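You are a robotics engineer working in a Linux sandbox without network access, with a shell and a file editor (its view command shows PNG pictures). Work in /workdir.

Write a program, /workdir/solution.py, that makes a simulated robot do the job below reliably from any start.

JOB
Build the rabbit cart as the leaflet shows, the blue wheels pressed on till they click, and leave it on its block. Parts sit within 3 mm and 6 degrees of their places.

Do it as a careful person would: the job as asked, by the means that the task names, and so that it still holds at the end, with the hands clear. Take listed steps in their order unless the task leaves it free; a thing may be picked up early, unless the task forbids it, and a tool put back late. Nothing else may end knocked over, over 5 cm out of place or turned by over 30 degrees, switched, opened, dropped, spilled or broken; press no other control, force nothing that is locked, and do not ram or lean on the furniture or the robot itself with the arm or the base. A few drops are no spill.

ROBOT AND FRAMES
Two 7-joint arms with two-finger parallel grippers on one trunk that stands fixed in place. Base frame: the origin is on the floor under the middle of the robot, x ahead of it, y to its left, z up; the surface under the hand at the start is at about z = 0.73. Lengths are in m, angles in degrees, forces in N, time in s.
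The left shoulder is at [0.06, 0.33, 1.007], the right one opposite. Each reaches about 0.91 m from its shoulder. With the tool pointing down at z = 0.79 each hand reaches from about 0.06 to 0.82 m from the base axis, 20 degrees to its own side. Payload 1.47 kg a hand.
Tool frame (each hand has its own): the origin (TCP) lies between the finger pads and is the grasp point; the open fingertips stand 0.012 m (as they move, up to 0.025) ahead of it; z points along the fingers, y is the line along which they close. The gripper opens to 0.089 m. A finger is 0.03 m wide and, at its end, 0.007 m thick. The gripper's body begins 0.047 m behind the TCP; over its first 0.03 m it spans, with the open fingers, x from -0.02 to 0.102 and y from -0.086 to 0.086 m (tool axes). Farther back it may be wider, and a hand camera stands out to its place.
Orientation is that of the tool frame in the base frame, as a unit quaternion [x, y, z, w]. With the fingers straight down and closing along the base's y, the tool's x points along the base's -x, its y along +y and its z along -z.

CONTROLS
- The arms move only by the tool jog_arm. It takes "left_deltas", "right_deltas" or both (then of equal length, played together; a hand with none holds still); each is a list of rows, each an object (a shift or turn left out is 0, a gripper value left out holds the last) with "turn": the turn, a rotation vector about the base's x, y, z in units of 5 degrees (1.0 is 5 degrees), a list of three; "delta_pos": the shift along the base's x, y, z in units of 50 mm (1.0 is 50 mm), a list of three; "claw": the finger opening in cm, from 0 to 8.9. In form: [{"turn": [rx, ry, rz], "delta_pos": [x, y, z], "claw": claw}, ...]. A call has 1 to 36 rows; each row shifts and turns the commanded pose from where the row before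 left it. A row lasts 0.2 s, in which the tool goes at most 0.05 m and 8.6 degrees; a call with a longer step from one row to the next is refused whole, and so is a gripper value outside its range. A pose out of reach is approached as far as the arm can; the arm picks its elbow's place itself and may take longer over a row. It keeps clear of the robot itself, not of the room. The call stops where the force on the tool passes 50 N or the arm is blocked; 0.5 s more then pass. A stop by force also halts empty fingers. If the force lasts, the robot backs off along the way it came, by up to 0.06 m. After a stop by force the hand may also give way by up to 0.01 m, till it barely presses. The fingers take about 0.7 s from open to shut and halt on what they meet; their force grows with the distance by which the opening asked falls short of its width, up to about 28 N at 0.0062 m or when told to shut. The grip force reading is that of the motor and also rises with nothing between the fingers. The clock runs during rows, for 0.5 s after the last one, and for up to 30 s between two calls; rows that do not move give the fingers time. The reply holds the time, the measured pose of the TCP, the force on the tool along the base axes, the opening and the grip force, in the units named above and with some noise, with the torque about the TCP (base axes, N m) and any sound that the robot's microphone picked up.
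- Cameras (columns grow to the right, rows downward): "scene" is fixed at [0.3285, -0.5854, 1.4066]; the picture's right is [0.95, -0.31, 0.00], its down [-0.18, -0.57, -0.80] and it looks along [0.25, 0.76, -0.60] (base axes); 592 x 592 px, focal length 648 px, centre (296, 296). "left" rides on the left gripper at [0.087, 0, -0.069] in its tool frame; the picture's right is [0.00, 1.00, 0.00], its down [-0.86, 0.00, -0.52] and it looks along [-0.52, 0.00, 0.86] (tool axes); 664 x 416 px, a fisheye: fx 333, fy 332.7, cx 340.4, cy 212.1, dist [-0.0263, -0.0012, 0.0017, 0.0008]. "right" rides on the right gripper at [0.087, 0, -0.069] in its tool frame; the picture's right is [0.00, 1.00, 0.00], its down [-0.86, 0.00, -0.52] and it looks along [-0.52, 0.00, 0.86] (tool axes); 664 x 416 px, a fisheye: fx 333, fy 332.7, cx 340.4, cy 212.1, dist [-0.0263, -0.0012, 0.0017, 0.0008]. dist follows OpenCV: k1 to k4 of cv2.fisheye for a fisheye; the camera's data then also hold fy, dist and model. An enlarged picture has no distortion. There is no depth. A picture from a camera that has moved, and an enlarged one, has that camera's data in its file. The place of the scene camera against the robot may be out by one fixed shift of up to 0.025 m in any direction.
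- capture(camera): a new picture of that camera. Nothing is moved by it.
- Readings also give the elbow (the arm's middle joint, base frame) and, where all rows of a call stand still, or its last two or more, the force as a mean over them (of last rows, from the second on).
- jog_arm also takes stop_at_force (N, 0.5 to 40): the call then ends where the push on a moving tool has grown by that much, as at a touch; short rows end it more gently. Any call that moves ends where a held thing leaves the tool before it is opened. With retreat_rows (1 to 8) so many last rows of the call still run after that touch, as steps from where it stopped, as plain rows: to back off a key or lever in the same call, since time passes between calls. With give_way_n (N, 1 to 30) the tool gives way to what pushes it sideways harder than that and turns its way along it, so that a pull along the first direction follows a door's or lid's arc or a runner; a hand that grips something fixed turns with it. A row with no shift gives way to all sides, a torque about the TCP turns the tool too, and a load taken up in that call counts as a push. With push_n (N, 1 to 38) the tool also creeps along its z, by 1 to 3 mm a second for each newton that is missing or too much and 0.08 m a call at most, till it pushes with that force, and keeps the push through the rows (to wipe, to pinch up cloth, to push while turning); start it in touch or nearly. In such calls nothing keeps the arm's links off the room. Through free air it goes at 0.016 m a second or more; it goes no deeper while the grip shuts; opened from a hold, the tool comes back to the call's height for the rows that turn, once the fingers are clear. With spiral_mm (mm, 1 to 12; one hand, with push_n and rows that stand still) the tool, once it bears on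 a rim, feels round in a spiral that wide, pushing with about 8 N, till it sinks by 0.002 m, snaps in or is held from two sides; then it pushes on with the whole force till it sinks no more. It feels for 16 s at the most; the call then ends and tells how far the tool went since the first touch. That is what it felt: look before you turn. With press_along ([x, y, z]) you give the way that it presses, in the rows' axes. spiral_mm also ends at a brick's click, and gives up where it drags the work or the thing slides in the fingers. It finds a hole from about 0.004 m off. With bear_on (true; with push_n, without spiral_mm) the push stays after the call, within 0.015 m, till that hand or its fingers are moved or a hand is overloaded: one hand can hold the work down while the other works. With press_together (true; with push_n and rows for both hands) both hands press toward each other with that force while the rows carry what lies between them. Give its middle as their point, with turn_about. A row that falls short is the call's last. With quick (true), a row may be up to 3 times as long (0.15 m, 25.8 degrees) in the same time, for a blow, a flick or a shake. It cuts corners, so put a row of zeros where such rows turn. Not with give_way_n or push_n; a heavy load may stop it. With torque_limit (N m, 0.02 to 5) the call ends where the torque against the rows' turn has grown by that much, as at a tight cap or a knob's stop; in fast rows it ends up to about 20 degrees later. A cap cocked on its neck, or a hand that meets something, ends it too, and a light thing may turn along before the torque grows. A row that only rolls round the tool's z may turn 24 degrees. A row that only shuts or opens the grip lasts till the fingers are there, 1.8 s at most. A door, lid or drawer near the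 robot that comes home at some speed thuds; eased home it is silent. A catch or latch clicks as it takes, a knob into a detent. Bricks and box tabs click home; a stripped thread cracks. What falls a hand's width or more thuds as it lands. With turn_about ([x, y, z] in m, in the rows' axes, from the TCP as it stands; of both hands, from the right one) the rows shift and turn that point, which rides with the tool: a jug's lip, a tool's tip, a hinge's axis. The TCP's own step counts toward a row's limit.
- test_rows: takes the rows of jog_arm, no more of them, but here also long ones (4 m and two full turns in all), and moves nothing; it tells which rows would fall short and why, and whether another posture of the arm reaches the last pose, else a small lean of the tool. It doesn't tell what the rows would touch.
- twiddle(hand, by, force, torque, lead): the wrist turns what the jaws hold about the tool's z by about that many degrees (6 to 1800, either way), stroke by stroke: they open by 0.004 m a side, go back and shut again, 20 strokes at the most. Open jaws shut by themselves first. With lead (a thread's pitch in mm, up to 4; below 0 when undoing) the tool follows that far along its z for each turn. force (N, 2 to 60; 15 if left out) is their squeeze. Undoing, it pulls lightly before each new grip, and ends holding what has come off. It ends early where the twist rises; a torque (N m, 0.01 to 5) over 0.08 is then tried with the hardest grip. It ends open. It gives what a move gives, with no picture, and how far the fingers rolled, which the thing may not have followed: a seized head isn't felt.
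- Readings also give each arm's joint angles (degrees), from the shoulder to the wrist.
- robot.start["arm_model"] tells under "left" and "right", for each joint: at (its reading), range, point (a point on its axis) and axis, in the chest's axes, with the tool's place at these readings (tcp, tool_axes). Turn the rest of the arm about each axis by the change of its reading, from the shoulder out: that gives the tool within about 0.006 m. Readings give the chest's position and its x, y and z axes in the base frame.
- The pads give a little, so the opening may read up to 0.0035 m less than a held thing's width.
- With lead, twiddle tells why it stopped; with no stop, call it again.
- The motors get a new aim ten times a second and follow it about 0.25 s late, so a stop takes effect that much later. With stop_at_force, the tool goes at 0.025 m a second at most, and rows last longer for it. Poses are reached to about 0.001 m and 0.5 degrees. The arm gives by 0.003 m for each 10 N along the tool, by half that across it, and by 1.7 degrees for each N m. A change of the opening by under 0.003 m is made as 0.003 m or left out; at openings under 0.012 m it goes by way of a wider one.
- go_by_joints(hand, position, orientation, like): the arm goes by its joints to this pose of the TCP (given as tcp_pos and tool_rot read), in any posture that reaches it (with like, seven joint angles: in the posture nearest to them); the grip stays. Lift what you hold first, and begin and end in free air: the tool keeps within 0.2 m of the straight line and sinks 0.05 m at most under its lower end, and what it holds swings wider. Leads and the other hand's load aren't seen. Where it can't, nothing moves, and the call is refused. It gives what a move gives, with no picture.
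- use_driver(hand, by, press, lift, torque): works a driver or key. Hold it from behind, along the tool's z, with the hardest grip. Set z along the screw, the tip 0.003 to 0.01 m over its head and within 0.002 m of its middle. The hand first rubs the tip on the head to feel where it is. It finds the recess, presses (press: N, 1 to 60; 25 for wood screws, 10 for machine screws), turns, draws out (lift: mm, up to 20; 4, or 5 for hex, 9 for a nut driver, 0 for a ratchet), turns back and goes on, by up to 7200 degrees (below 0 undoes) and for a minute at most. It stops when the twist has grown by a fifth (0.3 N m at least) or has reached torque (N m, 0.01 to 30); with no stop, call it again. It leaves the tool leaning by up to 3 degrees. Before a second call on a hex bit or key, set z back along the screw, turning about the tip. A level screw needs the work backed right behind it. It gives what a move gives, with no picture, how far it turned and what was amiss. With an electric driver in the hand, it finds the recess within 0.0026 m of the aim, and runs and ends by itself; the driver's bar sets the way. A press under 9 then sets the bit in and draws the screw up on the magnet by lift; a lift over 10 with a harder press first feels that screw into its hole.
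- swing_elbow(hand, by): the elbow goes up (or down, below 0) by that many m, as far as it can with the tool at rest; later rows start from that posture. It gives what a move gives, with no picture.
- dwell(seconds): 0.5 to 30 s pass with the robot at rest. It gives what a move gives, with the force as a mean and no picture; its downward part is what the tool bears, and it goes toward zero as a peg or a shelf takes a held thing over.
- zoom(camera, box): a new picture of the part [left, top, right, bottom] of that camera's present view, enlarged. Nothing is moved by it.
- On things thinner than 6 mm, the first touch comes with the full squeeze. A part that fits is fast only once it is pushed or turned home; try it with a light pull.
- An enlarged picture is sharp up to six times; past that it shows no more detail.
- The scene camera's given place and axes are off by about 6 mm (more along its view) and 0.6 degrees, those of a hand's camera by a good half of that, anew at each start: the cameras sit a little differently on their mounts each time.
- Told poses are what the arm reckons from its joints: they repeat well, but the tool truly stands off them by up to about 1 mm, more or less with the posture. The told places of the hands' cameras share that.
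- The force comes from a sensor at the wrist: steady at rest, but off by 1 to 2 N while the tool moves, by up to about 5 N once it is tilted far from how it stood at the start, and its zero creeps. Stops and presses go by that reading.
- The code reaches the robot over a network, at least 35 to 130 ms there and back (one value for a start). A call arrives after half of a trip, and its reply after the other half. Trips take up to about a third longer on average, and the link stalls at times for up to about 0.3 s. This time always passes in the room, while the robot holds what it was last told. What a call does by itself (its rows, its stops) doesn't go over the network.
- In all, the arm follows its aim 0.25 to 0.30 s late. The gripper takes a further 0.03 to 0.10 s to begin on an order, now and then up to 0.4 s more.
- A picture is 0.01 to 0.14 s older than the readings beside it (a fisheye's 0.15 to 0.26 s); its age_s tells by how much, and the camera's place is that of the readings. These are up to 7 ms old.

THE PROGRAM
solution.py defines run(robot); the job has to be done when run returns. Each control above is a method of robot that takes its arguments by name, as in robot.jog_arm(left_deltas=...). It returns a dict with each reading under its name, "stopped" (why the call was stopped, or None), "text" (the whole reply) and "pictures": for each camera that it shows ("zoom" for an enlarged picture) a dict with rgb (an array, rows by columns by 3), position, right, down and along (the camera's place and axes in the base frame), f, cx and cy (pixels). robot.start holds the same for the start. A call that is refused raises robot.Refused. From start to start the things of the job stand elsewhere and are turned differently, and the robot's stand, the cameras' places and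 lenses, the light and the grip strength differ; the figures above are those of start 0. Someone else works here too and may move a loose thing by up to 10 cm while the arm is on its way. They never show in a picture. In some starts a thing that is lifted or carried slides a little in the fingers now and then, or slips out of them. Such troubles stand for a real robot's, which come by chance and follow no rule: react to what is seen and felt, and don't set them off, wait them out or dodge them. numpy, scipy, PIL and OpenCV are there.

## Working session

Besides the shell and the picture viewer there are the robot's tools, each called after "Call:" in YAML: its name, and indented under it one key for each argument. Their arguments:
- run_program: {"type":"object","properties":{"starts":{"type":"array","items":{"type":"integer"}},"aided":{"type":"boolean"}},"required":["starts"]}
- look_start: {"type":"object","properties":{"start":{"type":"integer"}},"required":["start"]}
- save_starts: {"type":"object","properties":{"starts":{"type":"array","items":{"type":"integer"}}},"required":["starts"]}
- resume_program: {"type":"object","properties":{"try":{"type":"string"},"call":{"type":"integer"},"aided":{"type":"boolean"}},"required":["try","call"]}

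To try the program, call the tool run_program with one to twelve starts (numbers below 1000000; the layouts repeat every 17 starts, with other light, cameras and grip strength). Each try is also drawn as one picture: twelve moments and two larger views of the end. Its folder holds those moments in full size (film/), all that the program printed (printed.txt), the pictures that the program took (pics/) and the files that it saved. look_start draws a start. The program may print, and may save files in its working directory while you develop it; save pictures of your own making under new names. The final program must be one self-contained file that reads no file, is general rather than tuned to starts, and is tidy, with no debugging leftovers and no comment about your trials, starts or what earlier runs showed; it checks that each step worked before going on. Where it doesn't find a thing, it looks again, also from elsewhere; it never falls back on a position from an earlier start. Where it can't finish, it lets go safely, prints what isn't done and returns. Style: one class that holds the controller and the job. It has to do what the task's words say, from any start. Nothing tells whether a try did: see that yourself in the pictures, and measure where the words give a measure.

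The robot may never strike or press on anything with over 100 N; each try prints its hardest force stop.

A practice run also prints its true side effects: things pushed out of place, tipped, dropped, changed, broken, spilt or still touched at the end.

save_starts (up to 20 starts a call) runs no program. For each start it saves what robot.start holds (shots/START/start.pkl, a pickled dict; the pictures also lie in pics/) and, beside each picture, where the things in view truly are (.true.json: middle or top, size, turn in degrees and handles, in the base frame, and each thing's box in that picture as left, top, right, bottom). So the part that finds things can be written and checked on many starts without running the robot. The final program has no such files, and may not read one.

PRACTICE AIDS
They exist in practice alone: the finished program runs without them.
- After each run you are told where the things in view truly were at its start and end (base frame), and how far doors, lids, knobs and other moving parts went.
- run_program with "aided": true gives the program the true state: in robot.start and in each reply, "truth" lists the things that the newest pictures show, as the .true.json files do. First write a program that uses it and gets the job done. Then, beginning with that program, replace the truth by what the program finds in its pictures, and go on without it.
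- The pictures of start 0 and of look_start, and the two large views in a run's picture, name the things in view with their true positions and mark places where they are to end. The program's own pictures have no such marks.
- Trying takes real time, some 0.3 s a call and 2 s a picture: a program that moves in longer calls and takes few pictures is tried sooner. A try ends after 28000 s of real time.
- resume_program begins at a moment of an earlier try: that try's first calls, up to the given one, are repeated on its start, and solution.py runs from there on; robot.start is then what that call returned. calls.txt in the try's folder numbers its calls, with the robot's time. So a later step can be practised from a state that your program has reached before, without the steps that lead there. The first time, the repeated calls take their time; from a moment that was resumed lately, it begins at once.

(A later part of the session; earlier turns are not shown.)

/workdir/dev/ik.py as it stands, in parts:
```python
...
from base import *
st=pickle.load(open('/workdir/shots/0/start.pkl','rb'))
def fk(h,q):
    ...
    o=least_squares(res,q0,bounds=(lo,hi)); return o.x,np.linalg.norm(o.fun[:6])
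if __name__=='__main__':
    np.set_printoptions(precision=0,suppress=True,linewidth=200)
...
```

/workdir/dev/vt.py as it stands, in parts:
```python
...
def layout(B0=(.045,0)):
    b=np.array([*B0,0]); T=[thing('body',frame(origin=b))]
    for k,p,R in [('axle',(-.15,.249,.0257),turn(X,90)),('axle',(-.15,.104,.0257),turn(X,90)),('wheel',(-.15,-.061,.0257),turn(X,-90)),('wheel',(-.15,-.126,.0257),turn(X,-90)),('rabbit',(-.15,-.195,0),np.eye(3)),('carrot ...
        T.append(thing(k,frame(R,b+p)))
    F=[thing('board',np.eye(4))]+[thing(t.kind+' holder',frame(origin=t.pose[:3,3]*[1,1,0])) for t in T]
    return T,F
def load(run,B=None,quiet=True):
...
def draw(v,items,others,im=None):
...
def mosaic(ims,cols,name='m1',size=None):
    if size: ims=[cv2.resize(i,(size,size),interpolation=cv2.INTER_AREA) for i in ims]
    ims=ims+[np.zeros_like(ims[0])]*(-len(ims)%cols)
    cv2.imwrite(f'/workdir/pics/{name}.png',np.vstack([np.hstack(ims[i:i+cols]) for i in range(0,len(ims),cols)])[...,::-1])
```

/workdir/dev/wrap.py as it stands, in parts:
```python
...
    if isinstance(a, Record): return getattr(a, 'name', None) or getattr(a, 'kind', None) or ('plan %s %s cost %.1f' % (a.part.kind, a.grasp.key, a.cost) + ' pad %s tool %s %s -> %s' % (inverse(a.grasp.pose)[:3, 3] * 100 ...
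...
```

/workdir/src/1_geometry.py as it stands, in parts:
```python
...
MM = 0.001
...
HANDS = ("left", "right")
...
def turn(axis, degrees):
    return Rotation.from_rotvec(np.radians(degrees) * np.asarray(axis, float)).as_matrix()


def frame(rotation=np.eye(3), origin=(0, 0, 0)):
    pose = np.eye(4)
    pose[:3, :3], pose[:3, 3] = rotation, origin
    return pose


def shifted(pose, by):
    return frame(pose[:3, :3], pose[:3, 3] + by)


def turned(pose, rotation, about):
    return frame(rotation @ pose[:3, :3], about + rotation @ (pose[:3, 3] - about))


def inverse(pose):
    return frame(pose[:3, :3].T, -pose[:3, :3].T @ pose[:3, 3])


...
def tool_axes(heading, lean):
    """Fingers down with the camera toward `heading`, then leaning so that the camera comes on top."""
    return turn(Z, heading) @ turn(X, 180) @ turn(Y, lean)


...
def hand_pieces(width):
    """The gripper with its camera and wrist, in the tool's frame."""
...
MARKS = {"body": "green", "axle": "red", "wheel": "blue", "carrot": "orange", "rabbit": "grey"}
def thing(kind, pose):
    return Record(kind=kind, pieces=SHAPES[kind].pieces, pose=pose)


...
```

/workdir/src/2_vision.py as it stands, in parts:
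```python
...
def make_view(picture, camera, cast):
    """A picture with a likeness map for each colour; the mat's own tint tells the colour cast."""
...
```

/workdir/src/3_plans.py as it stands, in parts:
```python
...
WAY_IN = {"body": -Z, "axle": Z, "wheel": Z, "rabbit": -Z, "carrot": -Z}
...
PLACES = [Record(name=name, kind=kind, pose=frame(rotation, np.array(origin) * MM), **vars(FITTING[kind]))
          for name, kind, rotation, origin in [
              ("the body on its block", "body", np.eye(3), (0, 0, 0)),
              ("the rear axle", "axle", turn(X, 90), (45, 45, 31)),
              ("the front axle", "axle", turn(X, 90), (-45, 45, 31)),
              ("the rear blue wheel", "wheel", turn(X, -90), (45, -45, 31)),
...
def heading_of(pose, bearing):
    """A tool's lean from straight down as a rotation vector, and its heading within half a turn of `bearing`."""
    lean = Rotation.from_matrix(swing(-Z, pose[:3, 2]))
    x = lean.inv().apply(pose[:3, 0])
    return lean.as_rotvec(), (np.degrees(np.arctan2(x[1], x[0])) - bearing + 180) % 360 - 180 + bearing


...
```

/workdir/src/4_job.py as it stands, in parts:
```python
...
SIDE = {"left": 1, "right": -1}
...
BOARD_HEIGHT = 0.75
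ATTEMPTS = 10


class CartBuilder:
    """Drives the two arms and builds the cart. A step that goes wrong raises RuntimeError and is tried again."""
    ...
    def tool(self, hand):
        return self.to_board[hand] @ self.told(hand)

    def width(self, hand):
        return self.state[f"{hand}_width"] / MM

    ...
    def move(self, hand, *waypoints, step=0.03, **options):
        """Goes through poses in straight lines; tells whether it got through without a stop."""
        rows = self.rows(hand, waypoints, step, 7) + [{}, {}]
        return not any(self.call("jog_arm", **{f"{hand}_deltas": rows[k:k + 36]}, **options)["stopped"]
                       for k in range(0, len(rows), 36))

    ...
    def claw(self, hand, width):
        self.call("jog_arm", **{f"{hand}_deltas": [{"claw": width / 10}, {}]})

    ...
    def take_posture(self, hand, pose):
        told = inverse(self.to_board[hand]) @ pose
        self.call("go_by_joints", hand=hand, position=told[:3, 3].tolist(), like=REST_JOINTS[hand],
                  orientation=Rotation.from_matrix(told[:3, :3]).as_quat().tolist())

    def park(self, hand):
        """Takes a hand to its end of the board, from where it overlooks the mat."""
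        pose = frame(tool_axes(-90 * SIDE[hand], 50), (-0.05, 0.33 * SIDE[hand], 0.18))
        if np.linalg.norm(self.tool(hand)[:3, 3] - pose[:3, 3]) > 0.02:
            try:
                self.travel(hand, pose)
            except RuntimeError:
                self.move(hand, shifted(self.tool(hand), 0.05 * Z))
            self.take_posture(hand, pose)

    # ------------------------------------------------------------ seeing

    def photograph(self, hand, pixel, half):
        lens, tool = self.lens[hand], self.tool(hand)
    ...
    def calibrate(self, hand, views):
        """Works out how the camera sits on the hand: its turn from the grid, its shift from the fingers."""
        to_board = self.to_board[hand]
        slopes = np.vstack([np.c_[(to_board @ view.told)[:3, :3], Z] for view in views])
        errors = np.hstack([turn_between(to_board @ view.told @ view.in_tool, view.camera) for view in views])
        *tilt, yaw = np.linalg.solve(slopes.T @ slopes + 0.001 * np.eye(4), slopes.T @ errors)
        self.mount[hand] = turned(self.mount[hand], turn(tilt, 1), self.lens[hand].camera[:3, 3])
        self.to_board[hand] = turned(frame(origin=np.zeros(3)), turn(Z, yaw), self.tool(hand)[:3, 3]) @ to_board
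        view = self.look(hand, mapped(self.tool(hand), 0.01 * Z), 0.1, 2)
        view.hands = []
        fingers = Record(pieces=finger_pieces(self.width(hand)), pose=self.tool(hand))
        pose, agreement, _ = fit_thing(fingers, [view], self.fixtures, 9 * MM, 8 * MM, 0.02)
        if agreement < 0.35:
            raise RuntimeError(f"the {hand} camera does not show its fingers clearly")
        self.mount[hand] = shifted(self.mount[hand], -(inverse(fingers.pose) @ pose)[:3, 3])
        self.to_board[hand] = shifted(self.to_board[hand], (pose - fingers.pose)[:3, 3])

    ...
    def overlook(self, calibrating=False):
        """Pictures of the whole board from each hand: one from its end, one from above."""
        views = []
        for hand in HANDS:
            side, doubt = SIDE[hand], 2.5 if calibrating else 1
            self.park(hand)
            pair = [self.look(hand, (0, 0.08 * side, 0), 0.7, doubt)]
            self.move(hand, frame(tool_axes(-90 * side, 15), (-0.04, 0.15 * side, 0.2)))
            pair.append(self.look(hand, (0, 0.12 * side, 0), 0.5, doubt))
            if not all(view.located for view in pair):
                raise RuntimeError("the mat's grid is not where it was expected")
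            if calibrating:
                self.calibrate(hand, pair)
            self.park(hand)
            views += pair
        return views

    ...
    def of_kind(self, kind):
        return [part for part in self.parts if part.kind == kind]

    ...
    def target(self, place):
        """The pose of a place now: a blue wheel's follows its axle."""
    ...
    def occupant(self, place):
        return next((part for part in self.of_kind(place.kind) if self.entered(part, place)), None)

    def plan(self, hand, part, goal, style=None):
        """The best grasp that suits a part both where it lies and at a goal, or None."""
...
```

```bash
            axes = self.body.pose[:3, :3] @ turn(Y, -pitch) @ tool_axes(-90 * SIDE[hand], lean)
            return frame(axes, wheel.pose[:3, 3] - (6 * MM + gap) * way - axes @ nose)

        pitch = next((pitch for pitch in (0, 10, 20, 30) if self.reaches(hand, pose(0, pitch))), 30)
        self.travel(hand, pose(0.02, pitch))
        self.watch([hand], wheel, wheel.pose[:3, 3] + 0.02 * way, 0.2)
        self.move(hand, pose(4 * MM, pitch), step=0.01)
        self.settle(hand, pose(4 * MM, pitch), nose)
        self.feel(hand, pose(-push * MM, pitch), 3)
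        return nose

    def press(self, noses, correction):
        """Squeezes an axle and its blue wheel between both hands' fingertips; tells whether it clicked.

        The arms bend under the load, so each step also steers the fingertips back onto the axle's line.
        """
        way = {hand: self.body.pose[:3, 1] * -SIDE[hand] for hand in HANDS}
        start = {hand: mapped(self.tool(hand), noses[hand]) + correction for hand in HANDS}
        zero = self.force("left")
        sent = {hand: np.zeros(3) for hand in HANDS}

        def step(shifts):
            errors = {hand: start[hand] - mapped(self.tool(hand), noses[hand]) for hand in HANDS}
            common = np.mean(list(errors.values()), axis=0)
            for hand in HANDS:
                shifts[hand] = shifts[hand] + 0.7 * (errors[hand] + (common - errors[hand]) @ way[hand] * way[hand])
                sent[hand] += shifts[hand]
            return self.call("jog_arm", **{f"{hand}_deltas": [self.row(hand, shifts[hand]), {}, {}] for hand in HANDS})

        clicked = False
        for _ in range(36):
            reply = step({hand: 1.6 * MM * way[hand] for hand in HANDS})
            clicked = "snap" in reply.get("heard", "")
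            closed = sum((mapped(self.tool(hand), noses[hand]) - start[hand]) @ way[hand] for hand in HANDS)
            if clicked or reply["stopped"] or closed > 0.016 or np.linalg.norm(self.force("left") - zero) > 42:
                break
        back = {hand: -sent[hand] / 8 for hand in HANDS}
        for _ in range(8):
            step(dict(back))
        self.call("jog_arm", **{f"{hand}_deltas": [self.row(hand, -4 * MM * way[hand])] * 4 + [{}] for hand in HANDS})
        return clicked

    # ------------------------------------------------------------ the job

    def fetch(self, place, hands):
        """Brings a part into its place; one that lies awkwardly is first laid down better."""
        taken = [self.occupant(other) for other in PLACES[:PLACES.index(place)] if other.kind == place.kind]
        loose = [part for part in self.of_kind(place.kind) if not any(part is other for other in taken)]
        loose = [part for part in loose if self.entered(part, place)] or loose
        if not loose:
            raise RuntimeError(f"no {place.kind} is in sight")
        pose, style = self.target(place), self.body.pose[:3, :3] @ tool_axes(*place.style)
        goal = shifted(pose, -place.stages[-1] * MM * pose[:3, :3] @ WAY_IN[place.kind])
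        plans = list(filter(None, (self.plan(place.hand, part, goal, style) for part in loose)))
        if plans:
            self.pick(min(plans, key=lambda plan: plan.cost))
            return self.insert(place, hands)
        for part in loose:
            for rotation in self.handy_turns(place.hand, part)[:-1]:
                plan = self.plan(place.hand, part, resting(part.kind, rotation, self.free_spots(place.hand, part)[0]))
                if plan:
                    self.pick(plan)
                    self.lift()
                    self.set_down(plan.goal)
                    raise RuntimeError(f"the {part.kind} had to be laid down anew")
        raise RuntimeError(f"the {place.kind} lies where it cannot be gripped")

    def mount_wheel(self, place):
        axle = self.axle_at(place)
        stand_off = (axle.pose[:3, 3] - self.body.pose[:3, 3]) @ self.body.pose[:3, 1] / MM
        noses = {"left": self.touch_cap("left", axle, stand_off - 44.5)}
        self.watch(["left"], axle, middle(axle) + 0.03 * self.body.pose[:3, 1], 0.2)
        wheel = self.occupant(place)
        if wheel is None or offset_from(wheel, self.target(place)).gap > 7:
            self.fetch(place, ["right"])
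            wheel = self.occupant(place)
        if wheel is None:
            raise RuntimeError("the blue wheel is not on its axle")
        noses["right"] = self.touch_cap("right", wheel)
        along = self.body.pose[:3, 0]
        if self.press(noses, (self.block - self.body.pose)[:3, 3] @ along * along):
            self.clicked.add(place.name)
        self.watch(["left"], axle, middle(axle) + 0.03 * self.body.pose[:3, 1], 0.2)
        self.watch(["right"], wheel, middle(wheel) + 0.02 * self.body.pose[:3, 1], 0.2)

    def done(self, place):
        part = self.occupant(place) if place.kind != "wheel" or self.of_kind("axle") else None
        if part is None:
            return False
        offset = offset_from(part, self.target(place))
        if place.kind == "wheel":
            return offset.gap < (1.5 if place.name in self.clicked else 0.3) and offset.miss < 2.5
        return offset.gap < (7 if place.kind == "axle" else 2.5) and offset.miss < 2.8 and offset.angle < 5.5

    def carry_out(self, place):
        if place.kind == "wheel":
            self.mount_wheel(place)
        elif place.kind == "axle":
            self.park("right")
            self.fetch(place, ["left"])
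        else:
            other = OTHER[place.hand]
            self.claw(other, 89)
            self.travel(other, frame(tool_axes(-90 * SIDE[other], 60), self.block[:3, 3] + (-0.03, 0.16 * SIDE[other], 0.11)))
            self.fetch(place, HANDS)
            part = self.occupant(place)
            if part:
                self.watch(HANDS, part, middle(part), 0.2)
        self.park(place.hand)

    def make_safe(self):
        """Empties the hands and takes them clear of the cart."""
        try:
            if self.held:
                self.put_aside()
        except (RuntimeError, self.robot.Refused):
            if self.held:
                self.let_go()
        for hand in HANDS:
            self.park(hand)
            self.claw(hand, 40)

    def build(self):
        """Works through the leaflet; after a mishap, and at the end, the whole board is looked over again."""
        self.survey(self.set_up())
        failures, surveyed = 0, True
        while failures < ATTEMPTS:
            try:
                place = next((place for place in PLACES if not self.done(place)), None)
                if place is None and surveyed:
                    return
                if place is not None:
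                    surveyed = False
                    self.carry_out(place)
                    if self.done(place):
                        continue
                    raise RuntimeError(f"{place.name} is not in place yet")
            except (RuntimeError, self.robot.Refused) as trouble:
                print(f"Looking again: {trouble}.")
                failures += 1
            self.make_safe()
            self.survey(self.overlook())
            surveyed = True


def run(robot):
    builder = CartBuilder(robot)
    builder.build()
    missing = [place.name for place in PLACES if not builder.done(place)]
    print("Not done: " + ", ".join(missing) + "." if missing else "The rabbit cart is built.")
E
python - <<'E'
p='/workdir/src/2_vision.py'; s=open(p).read()
s=s.replace('''    """Moves a view's camera till the board is seen where it is; gives how well it agrees."""''','''    """Moves a view's camera till the board is seen where it is; tells whether that worked."""''')
s=s.replace('''    pose, agreement, tried = fit_pose(in_old_frame''','''    pose, agreement, _ = fit_pose(in_old_frame''').replace("    return agreement, tried\n\n\ndef evidence","    return agreement > 0.5\n\n\ndef evidence")
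open(p,'w').write(s)
p='/workdir/dev/vt.py'; s=open(p).read()
s=s.replace("a[0]>.5","a").replace("'agree %.2f %d'%a","a").replace("('1_geometry.py','2_vision.py')","('1_geometry.py','2_vision.py','3_plans.py','4_job.py')")
open(p,'w').write(s)
E
cat > dev/wrap.py <<'E'


# ================= development wrapper (not part of the final program)
import pickle, time, traceback, copy
np.set_printoptions(precision=1, suppress=True, linewidth=220)
LOG = open('log.txt', 'w'); DEPTH = [0]; B = [None]; VIEWS = []
def L(*a): print('%6.1f' % B[0].state['clock'] + ' ' * DEPTH[0], *a, file=LOG, flush=True)
def short(a):
    if isinstance(a, Record): return getattr(a, 'name', None) or getattr(a, 'kind', None) or ('plan %s %s cost %.1f' % (a.part.kind, a.grasp.key, a.cost) + ' pad %s tool %s %s -> %s' % (inverse(a.grasp.pose)[:3, 3] * 1000, a.tool[:3, 3] * 1000, hl(a.tool), hl(frame(a.axes))) if hasattr(a, 'grasp') else 'rec')
    if isinstance(a, np.ndarray) and a.shape == (4, 4): return '%s%s' % (a[:3, 3] * 1000, hl(a))
    if isinstance(a, np.ndarray): return str(a * 1000) if a.ndim == 1 else 'M'
    if isinstance(a, list) and a and isinstance(a[0], Record): return '%dviews' % len(a)
    if isinstance(a, float): return '%.3g' % a
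    if isinstance(a, dict): return 'dict'
    return str(a)
def hl(p):
    l, h = heading_of(p, 0); return '(h%.0f l%.0f,%.0f)' % (h, *np.degrees(l[:2]))
def trace(name, after=None, enter=True):
    f = getattr(CartBuilder, name)
    def g(self, *a, **k):
        if enter: L(name, *map(short, a))
        DEPTH[0] += 1; t0 = time.process_time()
        try: r = f(self, *a, **k)
        except RuntimeError as e: L('!!', name, e); raise
        finally: DEPTH[0] -= 1
        if after: L('=' + name, *after(self, r, *a), '%.1fs' % (time.process_time() - t0))
        return r
    setattr(CartBuilder, name, g)
def ps(p): return '%s %s z%s x%s' % (p.kind, p.pose[:3, 3] * 1000, np.degrees(p.pose[:3, 2]), np.degrees(p.pose[:3, 0]) if p.kind not in ROUND else '')
def err(s, h, g): return 'e', (s.tool(h) - g)[:3, 3] * 1000, turn_between(g, s.tool(h)), 'F', s.force(h), s.state['stopped'] or ''
for n in 'set_up carry_out fetch pick lift insert let_go set_down put_aside touch_cap park make_safe'.split(): trace(n)
trace('travel', lambda s, r, h, g: (h, short(g), *err(s, h, g)), False)
trace('feel', lambda s, r, h, g, *a: (r, *err(s, h, g)), False)
trace('settle', lambda s, r, h, g, *a: err(s, h, g), False)
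trace('claw', lambda s, r, h, w: (h, w, s.width(h)), False)
trace('plan', lambda s, r, h, p, *a: (p.kind, short(r)), False)
trace('find_board', lambda s, r, h: (h, r, inverse(s.to_board[h])[:3, 3] * 1000, turn_between(s.to_board[h], np.eye(4))[2].round(2)), False)
trace('calibrate', lambda s, r, h, v: (h, inverse(s.to_board[h])[:3, 3] * 1000, turn_between(s.to_board[h], np.eye(4))[2].round(2), 'mount', (s.mount[h] @ s.lens[h].camera - s.lens[h].camera)[:3, 3] * 1000), False)
trace('survey', lambda s, r, v: ['\n        ' + ps(p) for p in s.parts], False)
trace('line_up', lambda s, r, pl, *a: (a[1], {k: round(float(v), 2) for k, v in vars(offset_from(s.held.part, s.target(pl))).items()}), False)
trace('watch_entry', lambda s, r, pl, h: ({k: round(float(v), 2) for k, v in vars(offset_from(s.held.part, s.target(pl))).items()}, 'grip', s.held.grip[:3, 3] * 1000, np.degrees(s.held.grip[:3, 2]), ps(s.body)), False)
trace('press', lambda s, r, *a: (r,))
_fit = fit_thing; INS = [0]
def fit_thing(item, views, others, reach=5 * MM, *a):
    r = _fit(item, views, others, reach, *a)
    if not INS[0]: L('fit', getattr(item, 'kind', 'fingers'), 'agree %.2f/%d' % r[1:], 'd', (r[0] - item.pose)[:3, 3] * 1000, turn_between(item.pose, r[0]))
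    return r
_search = search
def search(kind, views, known, near=None):
    INS[0] = 1; t0 = time.process_time(); r = _search(kind, views, known, near); INS[0] = 0
    L('search', kind, 'near' if near is not None else '', None if r is None else ps(thing(kind, r)), '%.1fs' % (time.process_time() - t0)); return r
_look = CartBuilder.look
def look(self, hand, *a):
    t = self.to_board[hand]; v = _look(self, hand, *a)
    L('look#%d' % len(VIEWS), hand, 'f%d' % v.f, 'located' if v.located else 'UNLOCATED', (self.to_board[hand] - t)[:3, 3] * 1000)
    VIEWS.append(dict(jpg=cv2.imencode('.png', v.raw)[1], f=v.f, middle=v.middle, camera=v.camera, cast=v.cast, hands=[(self.width(h), self.tool(h)) for h in HANDS], things=[(t.kind, t.pose) for t in self.things()], hand=hand))
    return v
CartBuilder.look = look
_mv = make_view
def make_view(picture, *a):
    v = _mv(picture, *a); v.raw = picture['rgb']; return v
_call = CartBuilder.call; NCALL = [0]
def call(self, control, **k):
    r = _call(self, control, **k)
    if r.get('heard'): L('HEARD', r['heard'])
    if r['stopped']: L('stopped:', r['stopped'])
    if 'left_deltas' in k and 'right_deltas' in k: L('both', *[x for h in HANDS for x in (self.tool(h)[:3, 3] * 1000, self.force(h))])
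    return r
CartBuilder.call = call
_init = CartBuilder.__init__
def init(self, robot): _init(self, robot); B[0] = self
CartBuilder.__init__ = init
_run = run
def run(robot):
    try: _run(robot)
    except Exception: traceback.print_exc(file=LOG); print(traceback.format_exc()[-600:])
    finally: pickle.dump(VIEWS, open('views.pkl', 'wb')); LOG.close(); print('clock', B[0].state['clock'], 'cpu %.0f' % time.process_time(), 'looks', len(VIEWS))
E
cat > mk.sh <<'E'
#!/bin/bash
# mk.sh          -> final solution.py ; mk.sh dev [extra.py] -> with logging wrapper
cd /workdir
cat src/*.py > solution.py
if [ "$1" = dev ]; then cat dev/wrap.py $2 >> solution.py; fi
python -c "import solution" && rm -f log.txt
E
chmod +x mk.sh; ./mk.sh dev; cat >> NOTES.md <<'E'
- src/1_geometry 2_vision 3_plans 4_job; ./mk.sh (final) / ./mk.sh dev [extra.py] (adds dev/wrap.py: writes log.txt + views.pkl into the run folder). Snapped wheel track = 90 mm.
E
```

```text
(no output)
```

Call:
run_program:
  starts: [0]

```text
start 0: the program ran to its end; ended at 25 s after 20 calls; force stops 0; side effects: none; picture: runs/017_start0/film.png
truly, at the start (base frame, m): red wheel axle middle [0.51, 0.255, 0.775], turned 90.0 degrees; wooden carrot middle [0.6, -0.19, 0.787], turned -90.0 degrees; red wheel axle middle [0.51, 0.11, 0.775], turned 90.0 degrees; wooden carrot middle [0.675, -0.19, 0.787], turned -90.0 degrees; rabbit driver middle [0.511, -0.145, 0.796], turned -90.0 degrees; blue wheel middle [0.51, -0.011, 0.775], turned -64.0 degrees; blue wheel middle [0.51, -0.076, 0.775], turned -64.0 degrees; cart body middle [0.66, 0.05, 0.798], turned -90.0 degrees; cart board middle [0.615, 0.05, 0.757], turned -90.0 degrees
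truly, at the end (base frame, m): red wheel axle middle [0.51, 0.255, 0.775], turned 90.0 degrees; wooden carrot middle [0.6, -0.19, 0.787], turned -90.0 degrees; red wheel axle middle [0.51, 0.11, 0.775], turned 90.0 degrees; wooden carrot middle [0.675, -0.19, 0.787], turned -90.0 degrees; rabbit driver middle [0.511, -0.145, 0.796], turned -90.0 degrees; blue wheel middle [0.51, -0.011, 0.775], turned -64.0 degrees; blue wheel middle [0.51, -0.076, 0.775], turned -64.0 degrees; cart body middle [0.66, 0.05, 0.798], turned -90.0 degrees; cart board middle [0.615, 0.05, 0.757], turned -90.0 degrees; cart leaflet middle [0.926, 0.081, 0.863], turned -94.0 degrees
", line 1359, in g
    try: r = f(self, *a, **k)
             ~^^^^^^^^^^^^^^^
  File "solution.py", line 901, in set_up
    return self.overlook(calibrating=True)
           ~~~~~~~~~~~~~^^^^^^^^^^^^^^^^^^
  File "solution.py", line 915, in overlook
    self.calibrate(hand, pair)
    ~~~~~~~~~~~~~~^^^^^^^^^^^^
  File "solution.py", line 1359, in g
    try: r = f(self, *a, **k)
             ~^^^^^^^^^^^^^^^
  File "solution.py", line 884, in calibrate
    raise RuntimeError(f"the {hand} camera does not show its fingers clearly")
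RuntimeError: the right camera does not show its fingers clearly

clock 24.5 cpu 4 looks 6
```

```bash
cd /workdir; cat runs/017_start0/log.txt | head -50; wc -l src/*; cat > dev/sv.py <<'E'
"""sv.py run n n n ... : draws logged views with the known things' outlines"""
exec(open('/workdir/dev/vt.py').read())
import glob
def views(run):
    return pickle.load(open(glob.glob(f'/workdir/runs/{run}*/views.pkl')[0],'rb'))
def mkview(d):
    rgb=cv2.imdecode(d['jpg'],1); v=make_view(dict(rgb=rgb,f=d['f'],cx=d['middle'][0]+.5,cy=d['middle'][1]+.5),d['camera'],d['cast']); v.raw=rgb
    v.hands=[Record(pieces=hand_pieces(round(w)),pose=p) for w,p in d['hands']]; v.things=[thing(k,p) for k,p in d['things']]; return v
if __name__=='__main__':
    D=views(sys.argv[1]); ims=[]
    for n in sys.argv[2:]:
        raw=n.endswith('r'); n=int(n.rstrip('r')); v=mkview(D[n])
        after=[thing(k,p) for k,p in D[min(n+1,len(D)-1) if n>=0 else n]['things']]
        im=v.raw.copy() if raw else draw(v,[t for t in v.things if t.kind in MARKS],v.things)
        cv2.putText(im,str(n),(5,25),0,.8,(255,255,0),2); ims.append(im)
    mosaic(ims,min(3,len(ims)) if len(ims)<7 else 4,size=None if len(ims)<3 else 560 if len(ims)<7 else 440)
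E
python dev/sv.py 017 0 1 2 3 4 5
```

```text
   0.0 set_up
   3.0  =claw right 40 39.6 0.0s
   7.0  =claw left 40 40.5 0.0s
   7.0  =find_board left True [615.7  47.5 747. ] 0.32 0.3s
   7.0  =find_board right True [616.6  45.8 742.2] 0.25 0.3s
   7.0  park left
  10.0   =travel left [-50. 330. 180.](h-90 l-50,-0) e [ 0.1 -0.6  0. ] [0.1 0.1 0.3] F [ 2.8 -3.8 -0.2]  0.0s
  10.9  look#0 left f266 located [-0.4  1.2 -1.6]
  13.8  look#1 left f287 located [ 0.6 -2.4  2.3]
  13.8   look#2 left f657 located [-0.1  0.4  0.3]
  13.8   fit fingers agree 0.67/136 d [ 0.2 -1.6 -5.1] [ 0. -0.  0.]
  13.8  =calibrate left [615.   49.8 751. ] 0.13 mount [-0.2  0.2 -5.3] 0.4s
  13.8  park left
  17.4   =travel left [-50. 330. 180.](h-90 l-50,-0) e [-1.   0.4 -0.5] [ 0.2 -0.  -0. ] F [ 2.9 -3.8 -0.1]  0.0s
  18.2  park right
  20.3   =travel right [ -50. -330.  180.](h90 l50,-0) e [-0.2  0.3  0.2] [-0.1  0.  -0.3] F [-1.7 -0.3  0.3]  0.0s
  21.6  look#3 right f268 located [ 1.7 -6.  -0.2]
  24.5  look#4 right f288 located [-0.7  3.9 -0.4]
  24.5   look#5 right f659 located [-0.1  0.5 -0.3]
  24.5   fit fingers agree 0.27/147 d [ 0.9  5.1 -2. ] [-0. -0. -0.]
  24.5   !! calibrate the right camera does not show its fingers clearly
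  24.5  !! set_up the right camera does not show its fingers clearly
Traceback (most recent call last):
  File "solution.py", line 1411, in run
    try: _run(robot)
         ~~~~^^^^^^^
  File "solution.py", line 1334, in run
    builder.build()
    ~~~~~~~~~~~~~^^
  File "solution.py", line 1311, in build
    self.survey(self.set_up())
                ~~~~~~~~~~~^^
  File "solution.py", line 1359, in g
    try: r = f(self, *a, **k)
             ~^^^^^^^^^^^^^^^
  File "solution.py", line 901, in set_up
    return self.overlook(calibrating=True)
           ~~~~~~~~~~~~~^^^^^^^^^^^^^^^^^^
  File "solution.py", line 915, in overlook
    self.calibrate(hand, pair)
    ~~~~~~~~~~~~~~^^^^^^^^^^^^
  File "solution.py", line 1359, in g
    try: r = f(self, *a, **k)
             ~^^^^^^^^^^^^^^^
  File "solution.py", line 884, in calibrate
    raise RuntimeError(f"the {hand} camera does not show its fingers clearly")
RuntimeError: the right camera does not show its fingers clearly
  219 src/1_geometry.py
  314 src/2_vision.py
  134 src/3_plans.py
  669 src/4_job.py
 1336 total
```

View /workdir/pics/m1.png

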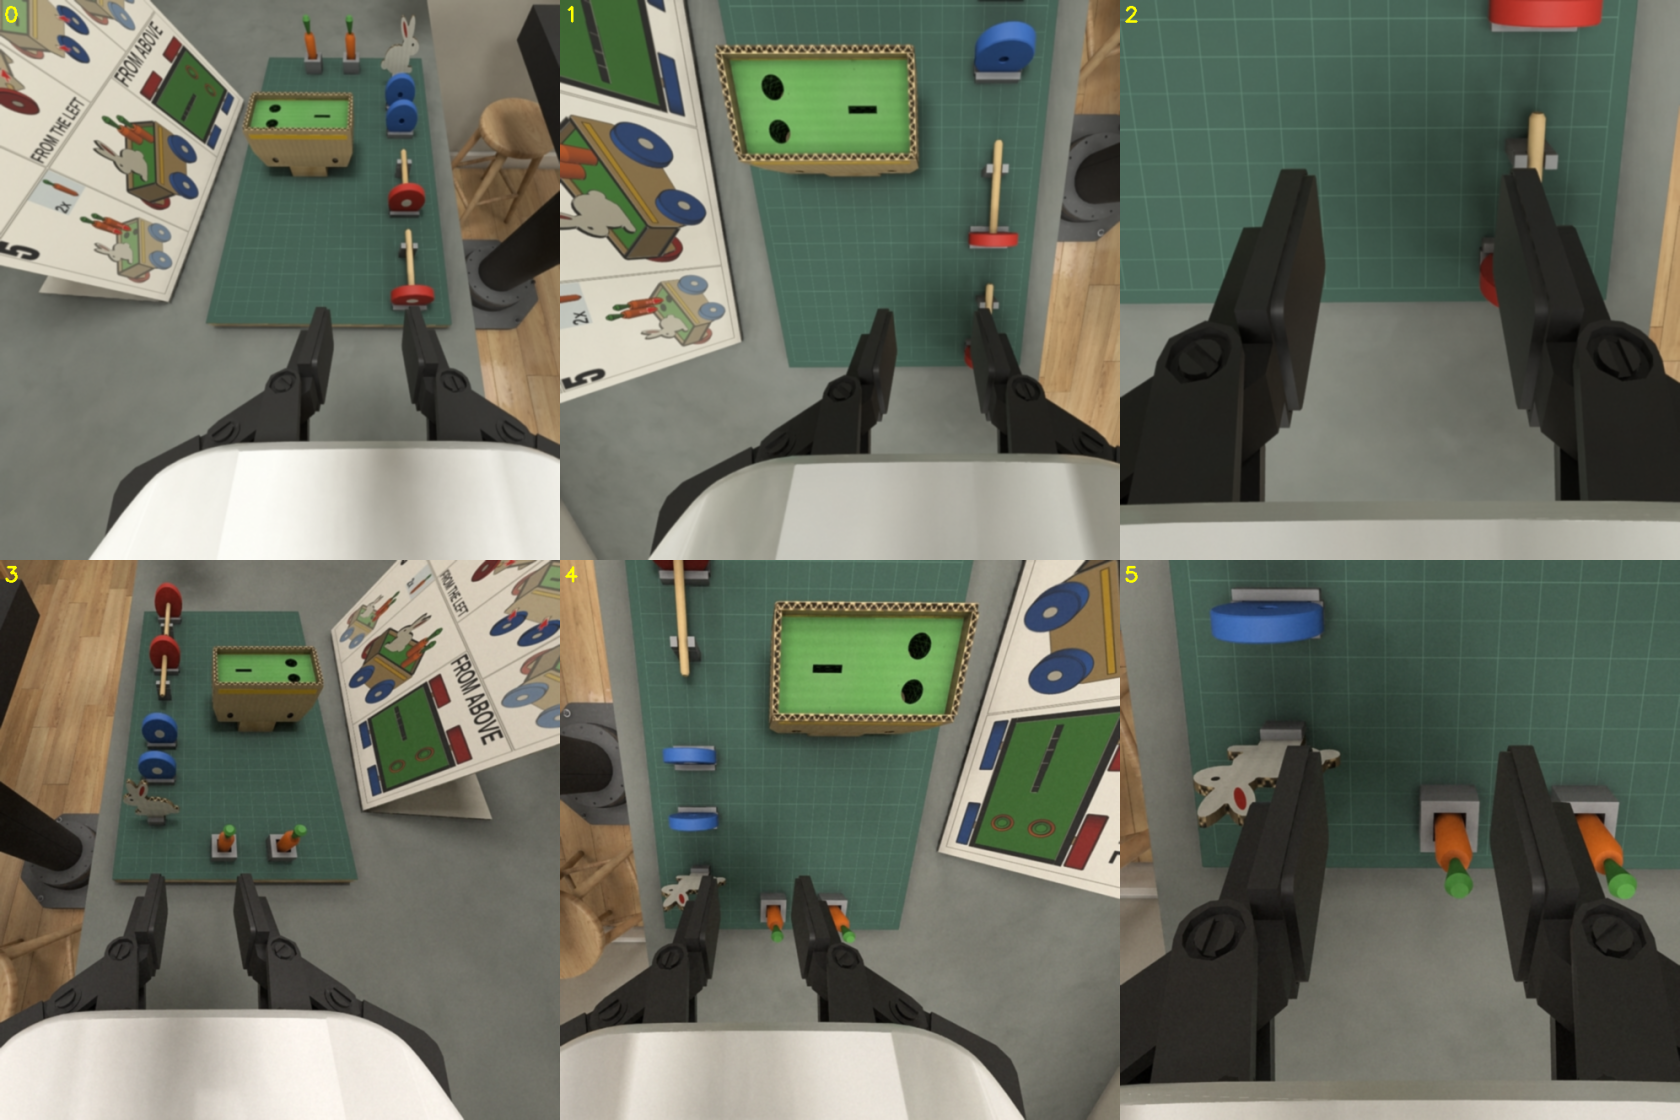

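```bash
cd /workdir; python - <<'E'
p='src/4_job.py'; s=open(p).read()
s=s.replace('''        to_board = self.to_board[hand]
        slopes = np.vstack(''','''        self.claw(hand, 40)
        self.move(hand, frame(tool_axes(-90 * SIDE[hand], 45), (0.02, 0.16 * SIDE[hand], 0.14)))
        to_board = self.to_board[hand]
        slopes = np.vstack(''')
s=s.replace("turned(frame(origin=np.zeros(3)), turn(Z, yaw), self.tool(hand)[:3, 3]) @ to_board","turned(to_board, turn(Z, yaw), self.tool(hand)[:3, 3])")
s=s.replace("            self.claw(hand, 40)\n        for hand in HANDS:","            self.claw(hand, NARROW)\n        for hand in HANDS:")
s=s.replace('''            self.take_posture(hand, pose)

''','''            self.take_posture(hand, pose)
        if abs(self.width(hand) - NARROW) > 3:
            self.claw(hand, NARROW)

''')
s=s.replace("            self.park(hand)\n            self.claw(hand, 40)\n","            self.park(hand)\n")
s=s.replace("            self.claw(other, 89)\n","")
s=s.replace("ATTEMPTS = 10\n","NARROW = 14\nATTEMPTS = 10\n")
s=s.replace("frame(tool_axes(-90 * side, 15), (-0.04, 0.15 * side, 0.2))","frame(tool_axes(-90 * side, 18), (-0.04, 0.23 * side, 0.2))").replace("(0, 0.12 * side, 0), 0.5, doubt","(0, 0.14 * side, 0), 0.46, doubt").replace("(0, 0.08 * side, 0), 0.7, doubt","(0, 0.08 * side, 0), 0.6, doubt")
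open(p,'w').write(s)
E
./mk.sh dev
```

```text
(no output)
```

Call:
run_program:
  starts: [0]

```text
start 0: the program ran to its end; ended at 2862 s after 3728 calls; force stops 0; side effects: none; picture: runs/018_start0/film.png
truly, at the start (base frame, m): red wheel axle middle [0.51, 0.255, 0.775], turned 90.0 degrees; wooden carrot middle [0.6, -0.19, 0.787], turned -90.0 degrees; red wheel axle middle [0.51, 0.11, 0.775], turned 90.0 degrees; wooden carrot middle [0.675, -0.19, 0.787], turned -90.0 degrees; rabbit driver middle [0.511, -0.145, 0.796], turned -90.0 degrees; blue wheel middle [0.51, -0.011, 0.775], turned -64.0 degrees; blue wheel middle [0.51, -0.076, 0.775], turned -64.0 degrees; cart body middle [0.66, 0.05, 0.798], turned -90.0 degrees; cart board middle [0.615, 0.05, 0.757], turned -90.0 degrees
truly, at the end (base frame, m): red wheel axle middle [0.51, 0.255, 0.775], turned 90.0 degrees; wooden carrot middle [0.6, -0.19, 0.787], turned -90.0 degrees; red wheel axle middle [0.51, 0.11, 0.775], turned 90.0 degrees; wooden carrot middle [0.675, -0.19, 0.787], turned -90.0 degrees; rabbit driver middle [0.511, -0.145, 0.796], turned -90.0 degrees; blue wheel middle [0.51, -0.011, 0.775], turned -64.0 degrees; blue wheel middle [0.51, -0.076, 0.775], turned -64.0 degrees; cart body middle [0.66, 0.05, 0.798], turned -90.0 degrees; cart board middle [0.615, 0.05, 0.757], turned -90.0 degrees
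Looking again: the axle lies where it cannot be gripped.
Looking again: the axle lies where it cannot be gripped.
Looking again: the axle lies where it cannot be gripped.
Looking again: the axle lies where it cannot be gripped.
Looking again: the axle lies where it cannot be gripped.
Looking again: the axle lies where it cannot be gripped.
Looking again: the axle lies where it cannot be gripped.
Looking again: the axle lies where it cannot be gripped.
Looking again: the axle lies where it cannot be gripped.
Looking again: the axle lies where it cannot be gripped.
Not done: the rear axle, the front axle, the rear blue wheel, the front blue wheel, the rabbit, the first carrot, the second carrot.
clock 2861.9 cpu 2431 looks 46
```

```bash
cd /workdir; head -52 runs/018_start0/log.txt | cut -c1-200; grep -n test_rows runs/018_start0/calls.txt | head -3 | cut -c1-700; sed -n 24,30p runs/018_start0/calls.txt | cut -c1-500
```

```text
   0.0 set_up
   3.2  =claw right 14 13.5 0.0s
   7.4  =claw left 14 13.5 0.0s
   7.4  =find_board left True [615.5  47.8 747.2] 0.33 0.3s
   7.4  =find_board right True [616.3  45.6 742. ] 0.26 0.3s
   7.4  park left
  10.4   =travel left [-50. 330. 180.](h-90 l-50,-0) e [-0.1  0.3 -0.6] [ 0.1  0.1 -0.4] F [ 2.8 -3.9  0. ]  0.0s
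  11.3  look#0 left f314 located [-0.7  1.3 -1.5]
  13.8  look#1 left f314 located [ 0.3 -2.   2.3]
  15.7   =claw left 40 39.6 0.0s
  17.5   look#2 left f657 located [ 0.2  2.4 -1.7]
  17.5   fit fingers agree 0.53/272 d [ 0.3 -3.9 -1.6] [ 0. -0.  0.]
  17.5  =calibrate left [615.   50.1 749.7] 0.16 mount [-1.6  0.3 -3.9] 0.5s
  17.5  park left
  20.6   =travel left [-50. 330. 180.](h-90 l-50,-0) e [ 0.7 -0.2 -0.2] [-0.1  0.1  0.2] F [ 2.9 -3.8 -0.1]  0.0s
  22.7   =claw left 14 13.5 0.0s
  22.7  park right
  24.8   =travel right [ -50. -330.  180.](h90 l50,-0) e [-0.   0.  -0.4] [-0.1  0.   0.1] F [-1.6 -0.1  0.4]  0.0s
  26.1  look#3 right f316 located [ 1.5 -6.4 -0.6]
  28.6  look#4 right f319 located [-0.4  3.4  0. ]
  30.5   =claw right 40 39.6 0.0s
  32.3   look#5 right f659 located [-0.3 -2.1  0.2]
  32.3   fit fingers agree 0.51/271 d [ 1.5  0.8 -8. ] [ 0. -0. -0.]
  32.3  =calibrate right [614.5  50.  750.4] 0.08 mount [ 5.1 -1.5 -6.2] 0.5s
  32.3  park right
  35.5   =travel right [ -50. -330.  180.](h90 l50,-0) e [-0.5 -0.3 -0.9] [0.1 0.  0. ] F [-1.1 -0.1  0.3]  0.0s
  37.8   =claw right 14 13.5 0.0s
  37.8  search body  body [45.3  0.2 -0.3] z[-0.   0.  57.3] x[57.3 -0.   0. ] 4.6s
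  37.8  search axle  axle [-104.8  104.2   25.6] z[ -0.1 -57.3  -0.1] x 2.6s
  37.8  search axle  axle [-104.8  249.2   25.5] z[ -0.1 -57.3  -0.2] x 2.6s
  37.8  search wheel  wheel [-104.7  -60.9   25.5] z[ 0.4 57.3  0.1] x 3.5s
  37.8  search wheel  wheel [-104.7 -126.    25.5] z[ 0.  57.3 -0.2] x 3.1s
  37.8  search carrot  carrot [  60.5 -239.8   -0.1] z[-0.4 -0.  57.3] x 2.7s
  37.8  search carrot  carrot [ -15.1 -240.2   -0.1] z[ 0.2  0.3 57.3] x 3.3s
  37.8  search rabbit  rabbit [-104.9 -194.7   -0.1] z[ 0.1 -0.1 57.3] x[57.3 -0.1 -0.1] 4.8s
  37.8 =survey 
        body [45.3  0.2 -0.3] z[-0.   0.  57.3] x[57.3 -0.   0. ] 
        axle [-104.8  104.2   25.6] z[ -0.1 -57.3  -0.1] x 
        axle [-104.8  249.2   25.5] z[ -0.1 -57.3  -0.2] x 
        wheel [-104.7  -60.9   25.5] z[ 0.4 57.3  0.1] x 
        wheel [-104.7 -126.    25.5] z[ 0.  57.3 -0.2] x 
        carrot [  60.5 -239.8   -0.1] z[-0.4 -0.  57.3] x 
        carrot [ -15.1 -240.2   -0.1] z[ 0.2  0.3 57.3] x 
        rabbit [-104.9 -194.7   -0.1] z[ 0.1 -0.1 57.3] x[57.3 -0.1 -0.1] 27.3s
  37.8 carry_out the rear axle
  37.8  park right
  37.8  fetch the rear axle ['left']
  37.8   =plan axle None 31.3s
  37.8   =plan axle None 45.0s
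  37.8   =plan axle None 36.3s
  37.8   =plan axle None 38.4s
  37.8   =plan axle None 47.1s
29:29 65.2 s test_rows
30:30 65.4 s test_rows
31:31 65.7 s test_rows
24 32.3 s jog_arm
25 32.4 s zoom
26 35.5 s jog_arm
27 36.6 s go_by_joints
28 37.8 s jog_arm
29 65.2 s test_rows
30 65.4 s test_rows
```

```bash
cd /workdir
python - <<'E'
p='dev/wrap.py'; s=open(p).read()
s=s.replace("""def call(self, control, **k):
    r = _call""","""LIMIT = [900]; T0 = time.time()
def call(self, control, **k):
    if time.time() - T0 > LIMIT[0]: raise TimeoutError('dev limit')
    r = _call""")
s=s.replace("_init = CartBuilder.__init__","""_reaches = CartBuilder.reaches
def reaches(self, hand, pose):
    if time.time() - T0 > LIMIT[0]: raise TimeoutError('dev limit')
    f = self.robot.test_rows; got = []
    self.robot = Record(test_rows=lambda **k: (got.append(f(**k)), got[-1])[1], real=self.robot)
    try: r = _reaches(self, hand, pose)
    finally: self.robot = self.robot.real
    if not r: L('unreachable', short(pose), got[0]['text'][:200].replace('\\n', ' '))
    return r
CartBuilder.reaches = reaches
_init = CartBuilder.__init__""")
s=s.replace("'looks', len(VIEWS))","'wall %.0f' % (time.time() - T0), 'looks', len(VIEWS))")
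open(p,'w').write(s)
E
cat > dev/off.py <<'E'
exec(open('/workdir/dev/vt.py').read())
def hl(p):
    l, h = heading_of(p, 0); return '(h%.0f l%.0f,%.0f)' % (h, *np.degrees(l[:2]))
def show(a): return 'None' if a is None else 'plan %s %s cost %.1f' % (a.part.kind, a.grasp.key, a.cost) + ' pad %s tool %s %s -> %s' % (inverse(a.grasp.pose)[:3, 3] * 1000, a.tool[:3, 3] * 1000, hl(a.tool), hl(frame(a.axes)))
def mock(B=(.66,.05)):
    st=pickle.load(open('/workdir/shots/0/start.pkl','rb'))
    b=CartBuilder(Record(start=st)); T,F=layout()
    for t in T:
        if t.kind in('axle','wheel'): t.pose[2,3]=.0255
    b.parts=T; b.fixtures+=F[1:]; b.body=T[0]; b.block=T[0].pose.copy()
    b.to_board={h:frame(origin=-np.array([B[0]-.045,B[1],.75])) for h in HANDS}
    b.nreach=0
    def reaches(hand,pose): b.nreach+=1; return True
    b.reaches=reaches
    return b
def plan_for(b,place,part):
    pose, style = b.target(place), b.body.pose[:3, :3] @ tool_axes(*place.style)
    goal = shifted(pose, -place.stages[-1] * MM * pose[:3, :3] @ WAY_IN[place.kind])
    t0=time.time(); b.nreach=0; p=b.plan(place.hand,part,goal,style); print(place.name,part.pose[:3,3]*1000,show(p),'%.1fs'%(time.time()-t0),b.nreach,flush=True); return p
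if __name__=='__main__':
    b=mock()
    for place in PLACES[1:]:
        loose=[p for p in b.of_kind(place.kind) if not any(b.occupant(q) is p for q in PLACES[:PLACES.index(place)] if q.kind==place.kind)]
        ps=[x for x in (plan_for(b,place,p) for p in loose) if x]
        if not ps: break
        p=min(ps,key=lambda p:p.cost); p.part.pose=b.body.pose@place.pose
E
OMP_NUM_THREADS=1 timeout 200 python dev/off.py
```

```text
the rear axle [-105.   249.    25.5] plan axle (51, 1, 310) cost 1.0 pad [ 9.5   0.   17.67] tool [-105.    267.63   32.93] (h-90 l-40,-0) -> (h-90 l-40,-0) 0.4s 3
the rear axle [-105.   104.    25.5] plan axle (51, 1, 310) cost 1.0 pad [ 9.5   0.   17.67] tool [-105.    122.63   32.93] (h-90 l-40,-0) -> (h-90 l-40,-0) 0.4s 3
the front axle [-105.   104.    25.5] plan axle (51, 1, 310) cost 1.0 pad [ 9.5   0.   17.67] tool [-105.    122.63   32.93] (h-90 l-40,-0) -> (h-90 l-40,-0) 0.4s 3
the rear blue wheel [-105.   -61.    25.5] plan wheel (51, 1, 300) cost 1.7 pad [ 9.5   0.   17.67] tool [-105.    -78.06   36.05] (h90 l30,0) -> (h90 l30,0) 0.4s 4
the rear blue wheel [-105.  -126.    25.5] plan wheel (51, 1, 290) cost 2.3 pad [ 9.5   0.   17.67] tool [-105.   -140.97   38.85] (h90 l20,0) -> (h90 l20,0) 0.4s 4
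the front blue wheel [-105.  -126.    25.5] plan wheel (51, 1, 290) cost 2.3 pad [ 9.5   0.   17.67] tool [-105.   -140.97   38.85] (h90 l20,0) -> (h90 l20,0) 0.5s 4
the rabbit [-105. -195.    0.] plan rabbit (5, -1, 200) cost 0.0 pad [-17.73   0.    57.54] tool [-108.02 -195.     60.14] (h0 l0,-20) -> (h0 l0,-20) 0.1s 2
the first carrot [ -15. -240.    0.] plan carrot (18, 1, 200) cost 0.7 pad [-17.05   0.    56.05] tool [ -16.08 -237.04   58.5 ] (h-70 l-19,-7) -> (h60 l17,-10) 0.3s 3
the first carrot [  60. -240.    0.] plan carrot (18, 1, 200) cost 0.7 pad [-17.05   0.    56.05] tool [  58.92 -237.04   58.5 ] (h-70 l-19,-7) -> (h60 l17,-10) 0.3s 3
the second carrot [  60. -240.    0.] plan carrot (18, 1, 210) cost 0.7 pad [-24.     0.    52.81] tool [  58.08 -234.72   57.73] (h-70 l-28,-10) -> (h70 l28,-10) 0.3s 3
```

```bash
cd /workdir; cat > dev/x1.py <<'E'
def run(robot):
    b = CartBuilder(robot)
    for hand in ('right', 'left'):
        b.take_posture(hand, b.to_board[hand] @ frame(tool_axes(-90 * SIDE[hand], 40), (0.5, 0.3 * SIDE[hand], 1.0)))
    for p, h, l in [((.51, .3, .033), -90, 40), ((.95, .1, .033), -90, 40), ((.55, .2, .033), 175, 30)]:
        pose = frame(tool_axes(h, l), p)
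        rows = b.rows('left', [shifted(pose, 0.07 * Z), pose], 0.2, 30); t = time.time()
        r = robot.test_rows(left_deltas=rows); print(len(rows), time.time() - t, r)
E
./mk.sh dev dev/x1.py
```

```text
(no output)
```

Call:
run_program:
  starts: [0]

```text
start 0: the program ran to its end; ended at 5 s after 5 calls; force stops 0; side effects: none; picture: runs/019_start0/film.png
truly, at the start (base frame, m): red wheel axle middle [0.51, 0.255, 0.775], turned 90.0 degrees; wooden carrot middle [0.6, -0.19, 0.787], turned -90.0 degrees; red wheel axle middle [0.51, 0.11, 0.775], turned 90.0 degrees; wooden carrot middle [0.675, -0.19, 0.787], turned -90.0 degrees; rabbit driver middle [0.511, -0.145, 0.796], turned -90.0 degrees; blue wheel middle [0.51, -0.011, 0.775], turned -64.0 degrees; blue wheel middle [0.51, -0.076, 0.775], turned -64.0 degrees; cart body middle [0.66, 0.05, 0.798], turned -90.0 degrees; cart board middle [0.615, 0.05, 0.757], turned -90.0 degrees
truly, at the end (base frame, m): red wheel axle middle [0.51, 0.255, 0.775], turned 90.0 degrees; wooden carrot middle [0.6, -0.19, 0.787], turned -90.0 degrees; red wheel axle middle [0.51, 0.11, 0.775], turned 90.0 degrees; wooden carrot middle [0.675, -0.19, 0.787], turned -90.0 degrees; rabbit driver middle [0.511, -0.145, 0.796], turned -90.0 degrees; blue wheel middle [0.51, -0.011, 0.775], turned -64.0 degrees; blue wheel middle [0.51, -0.076, 0.775], turned -64.0 degrees; cart body middle [0.66, 0.05, 0.798], turned -90.0 degrees; cart board middle [0.615, 0.05, 0.757], turned -90.0 degrees
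2 0.16364741325378418 {'stopped': None, 'text': 'every row is in reach', 'every row is in reach': '', 'pictures': {}}
4 0.6669533252716064 {'stopped': None, 'text': 'left hand would fall short: row 2, 3, 4 (row 2: the arm is stretched; short by 0.025 m and 0.0 degrees; no clear posture reaches the last pose from here)', 'left hand would fall short': 'row 2, 3, 4 (row 2: the arm is stretched; short by 0.025 m and 0.0 degrees; no clear posture reaches the last pose from here)', 'pictures': {}}
6 0.18831706047058105 {'stopped': None, 'text': 'every row is in reach', 'every row is in reach': '', 'pictures': {}}
```

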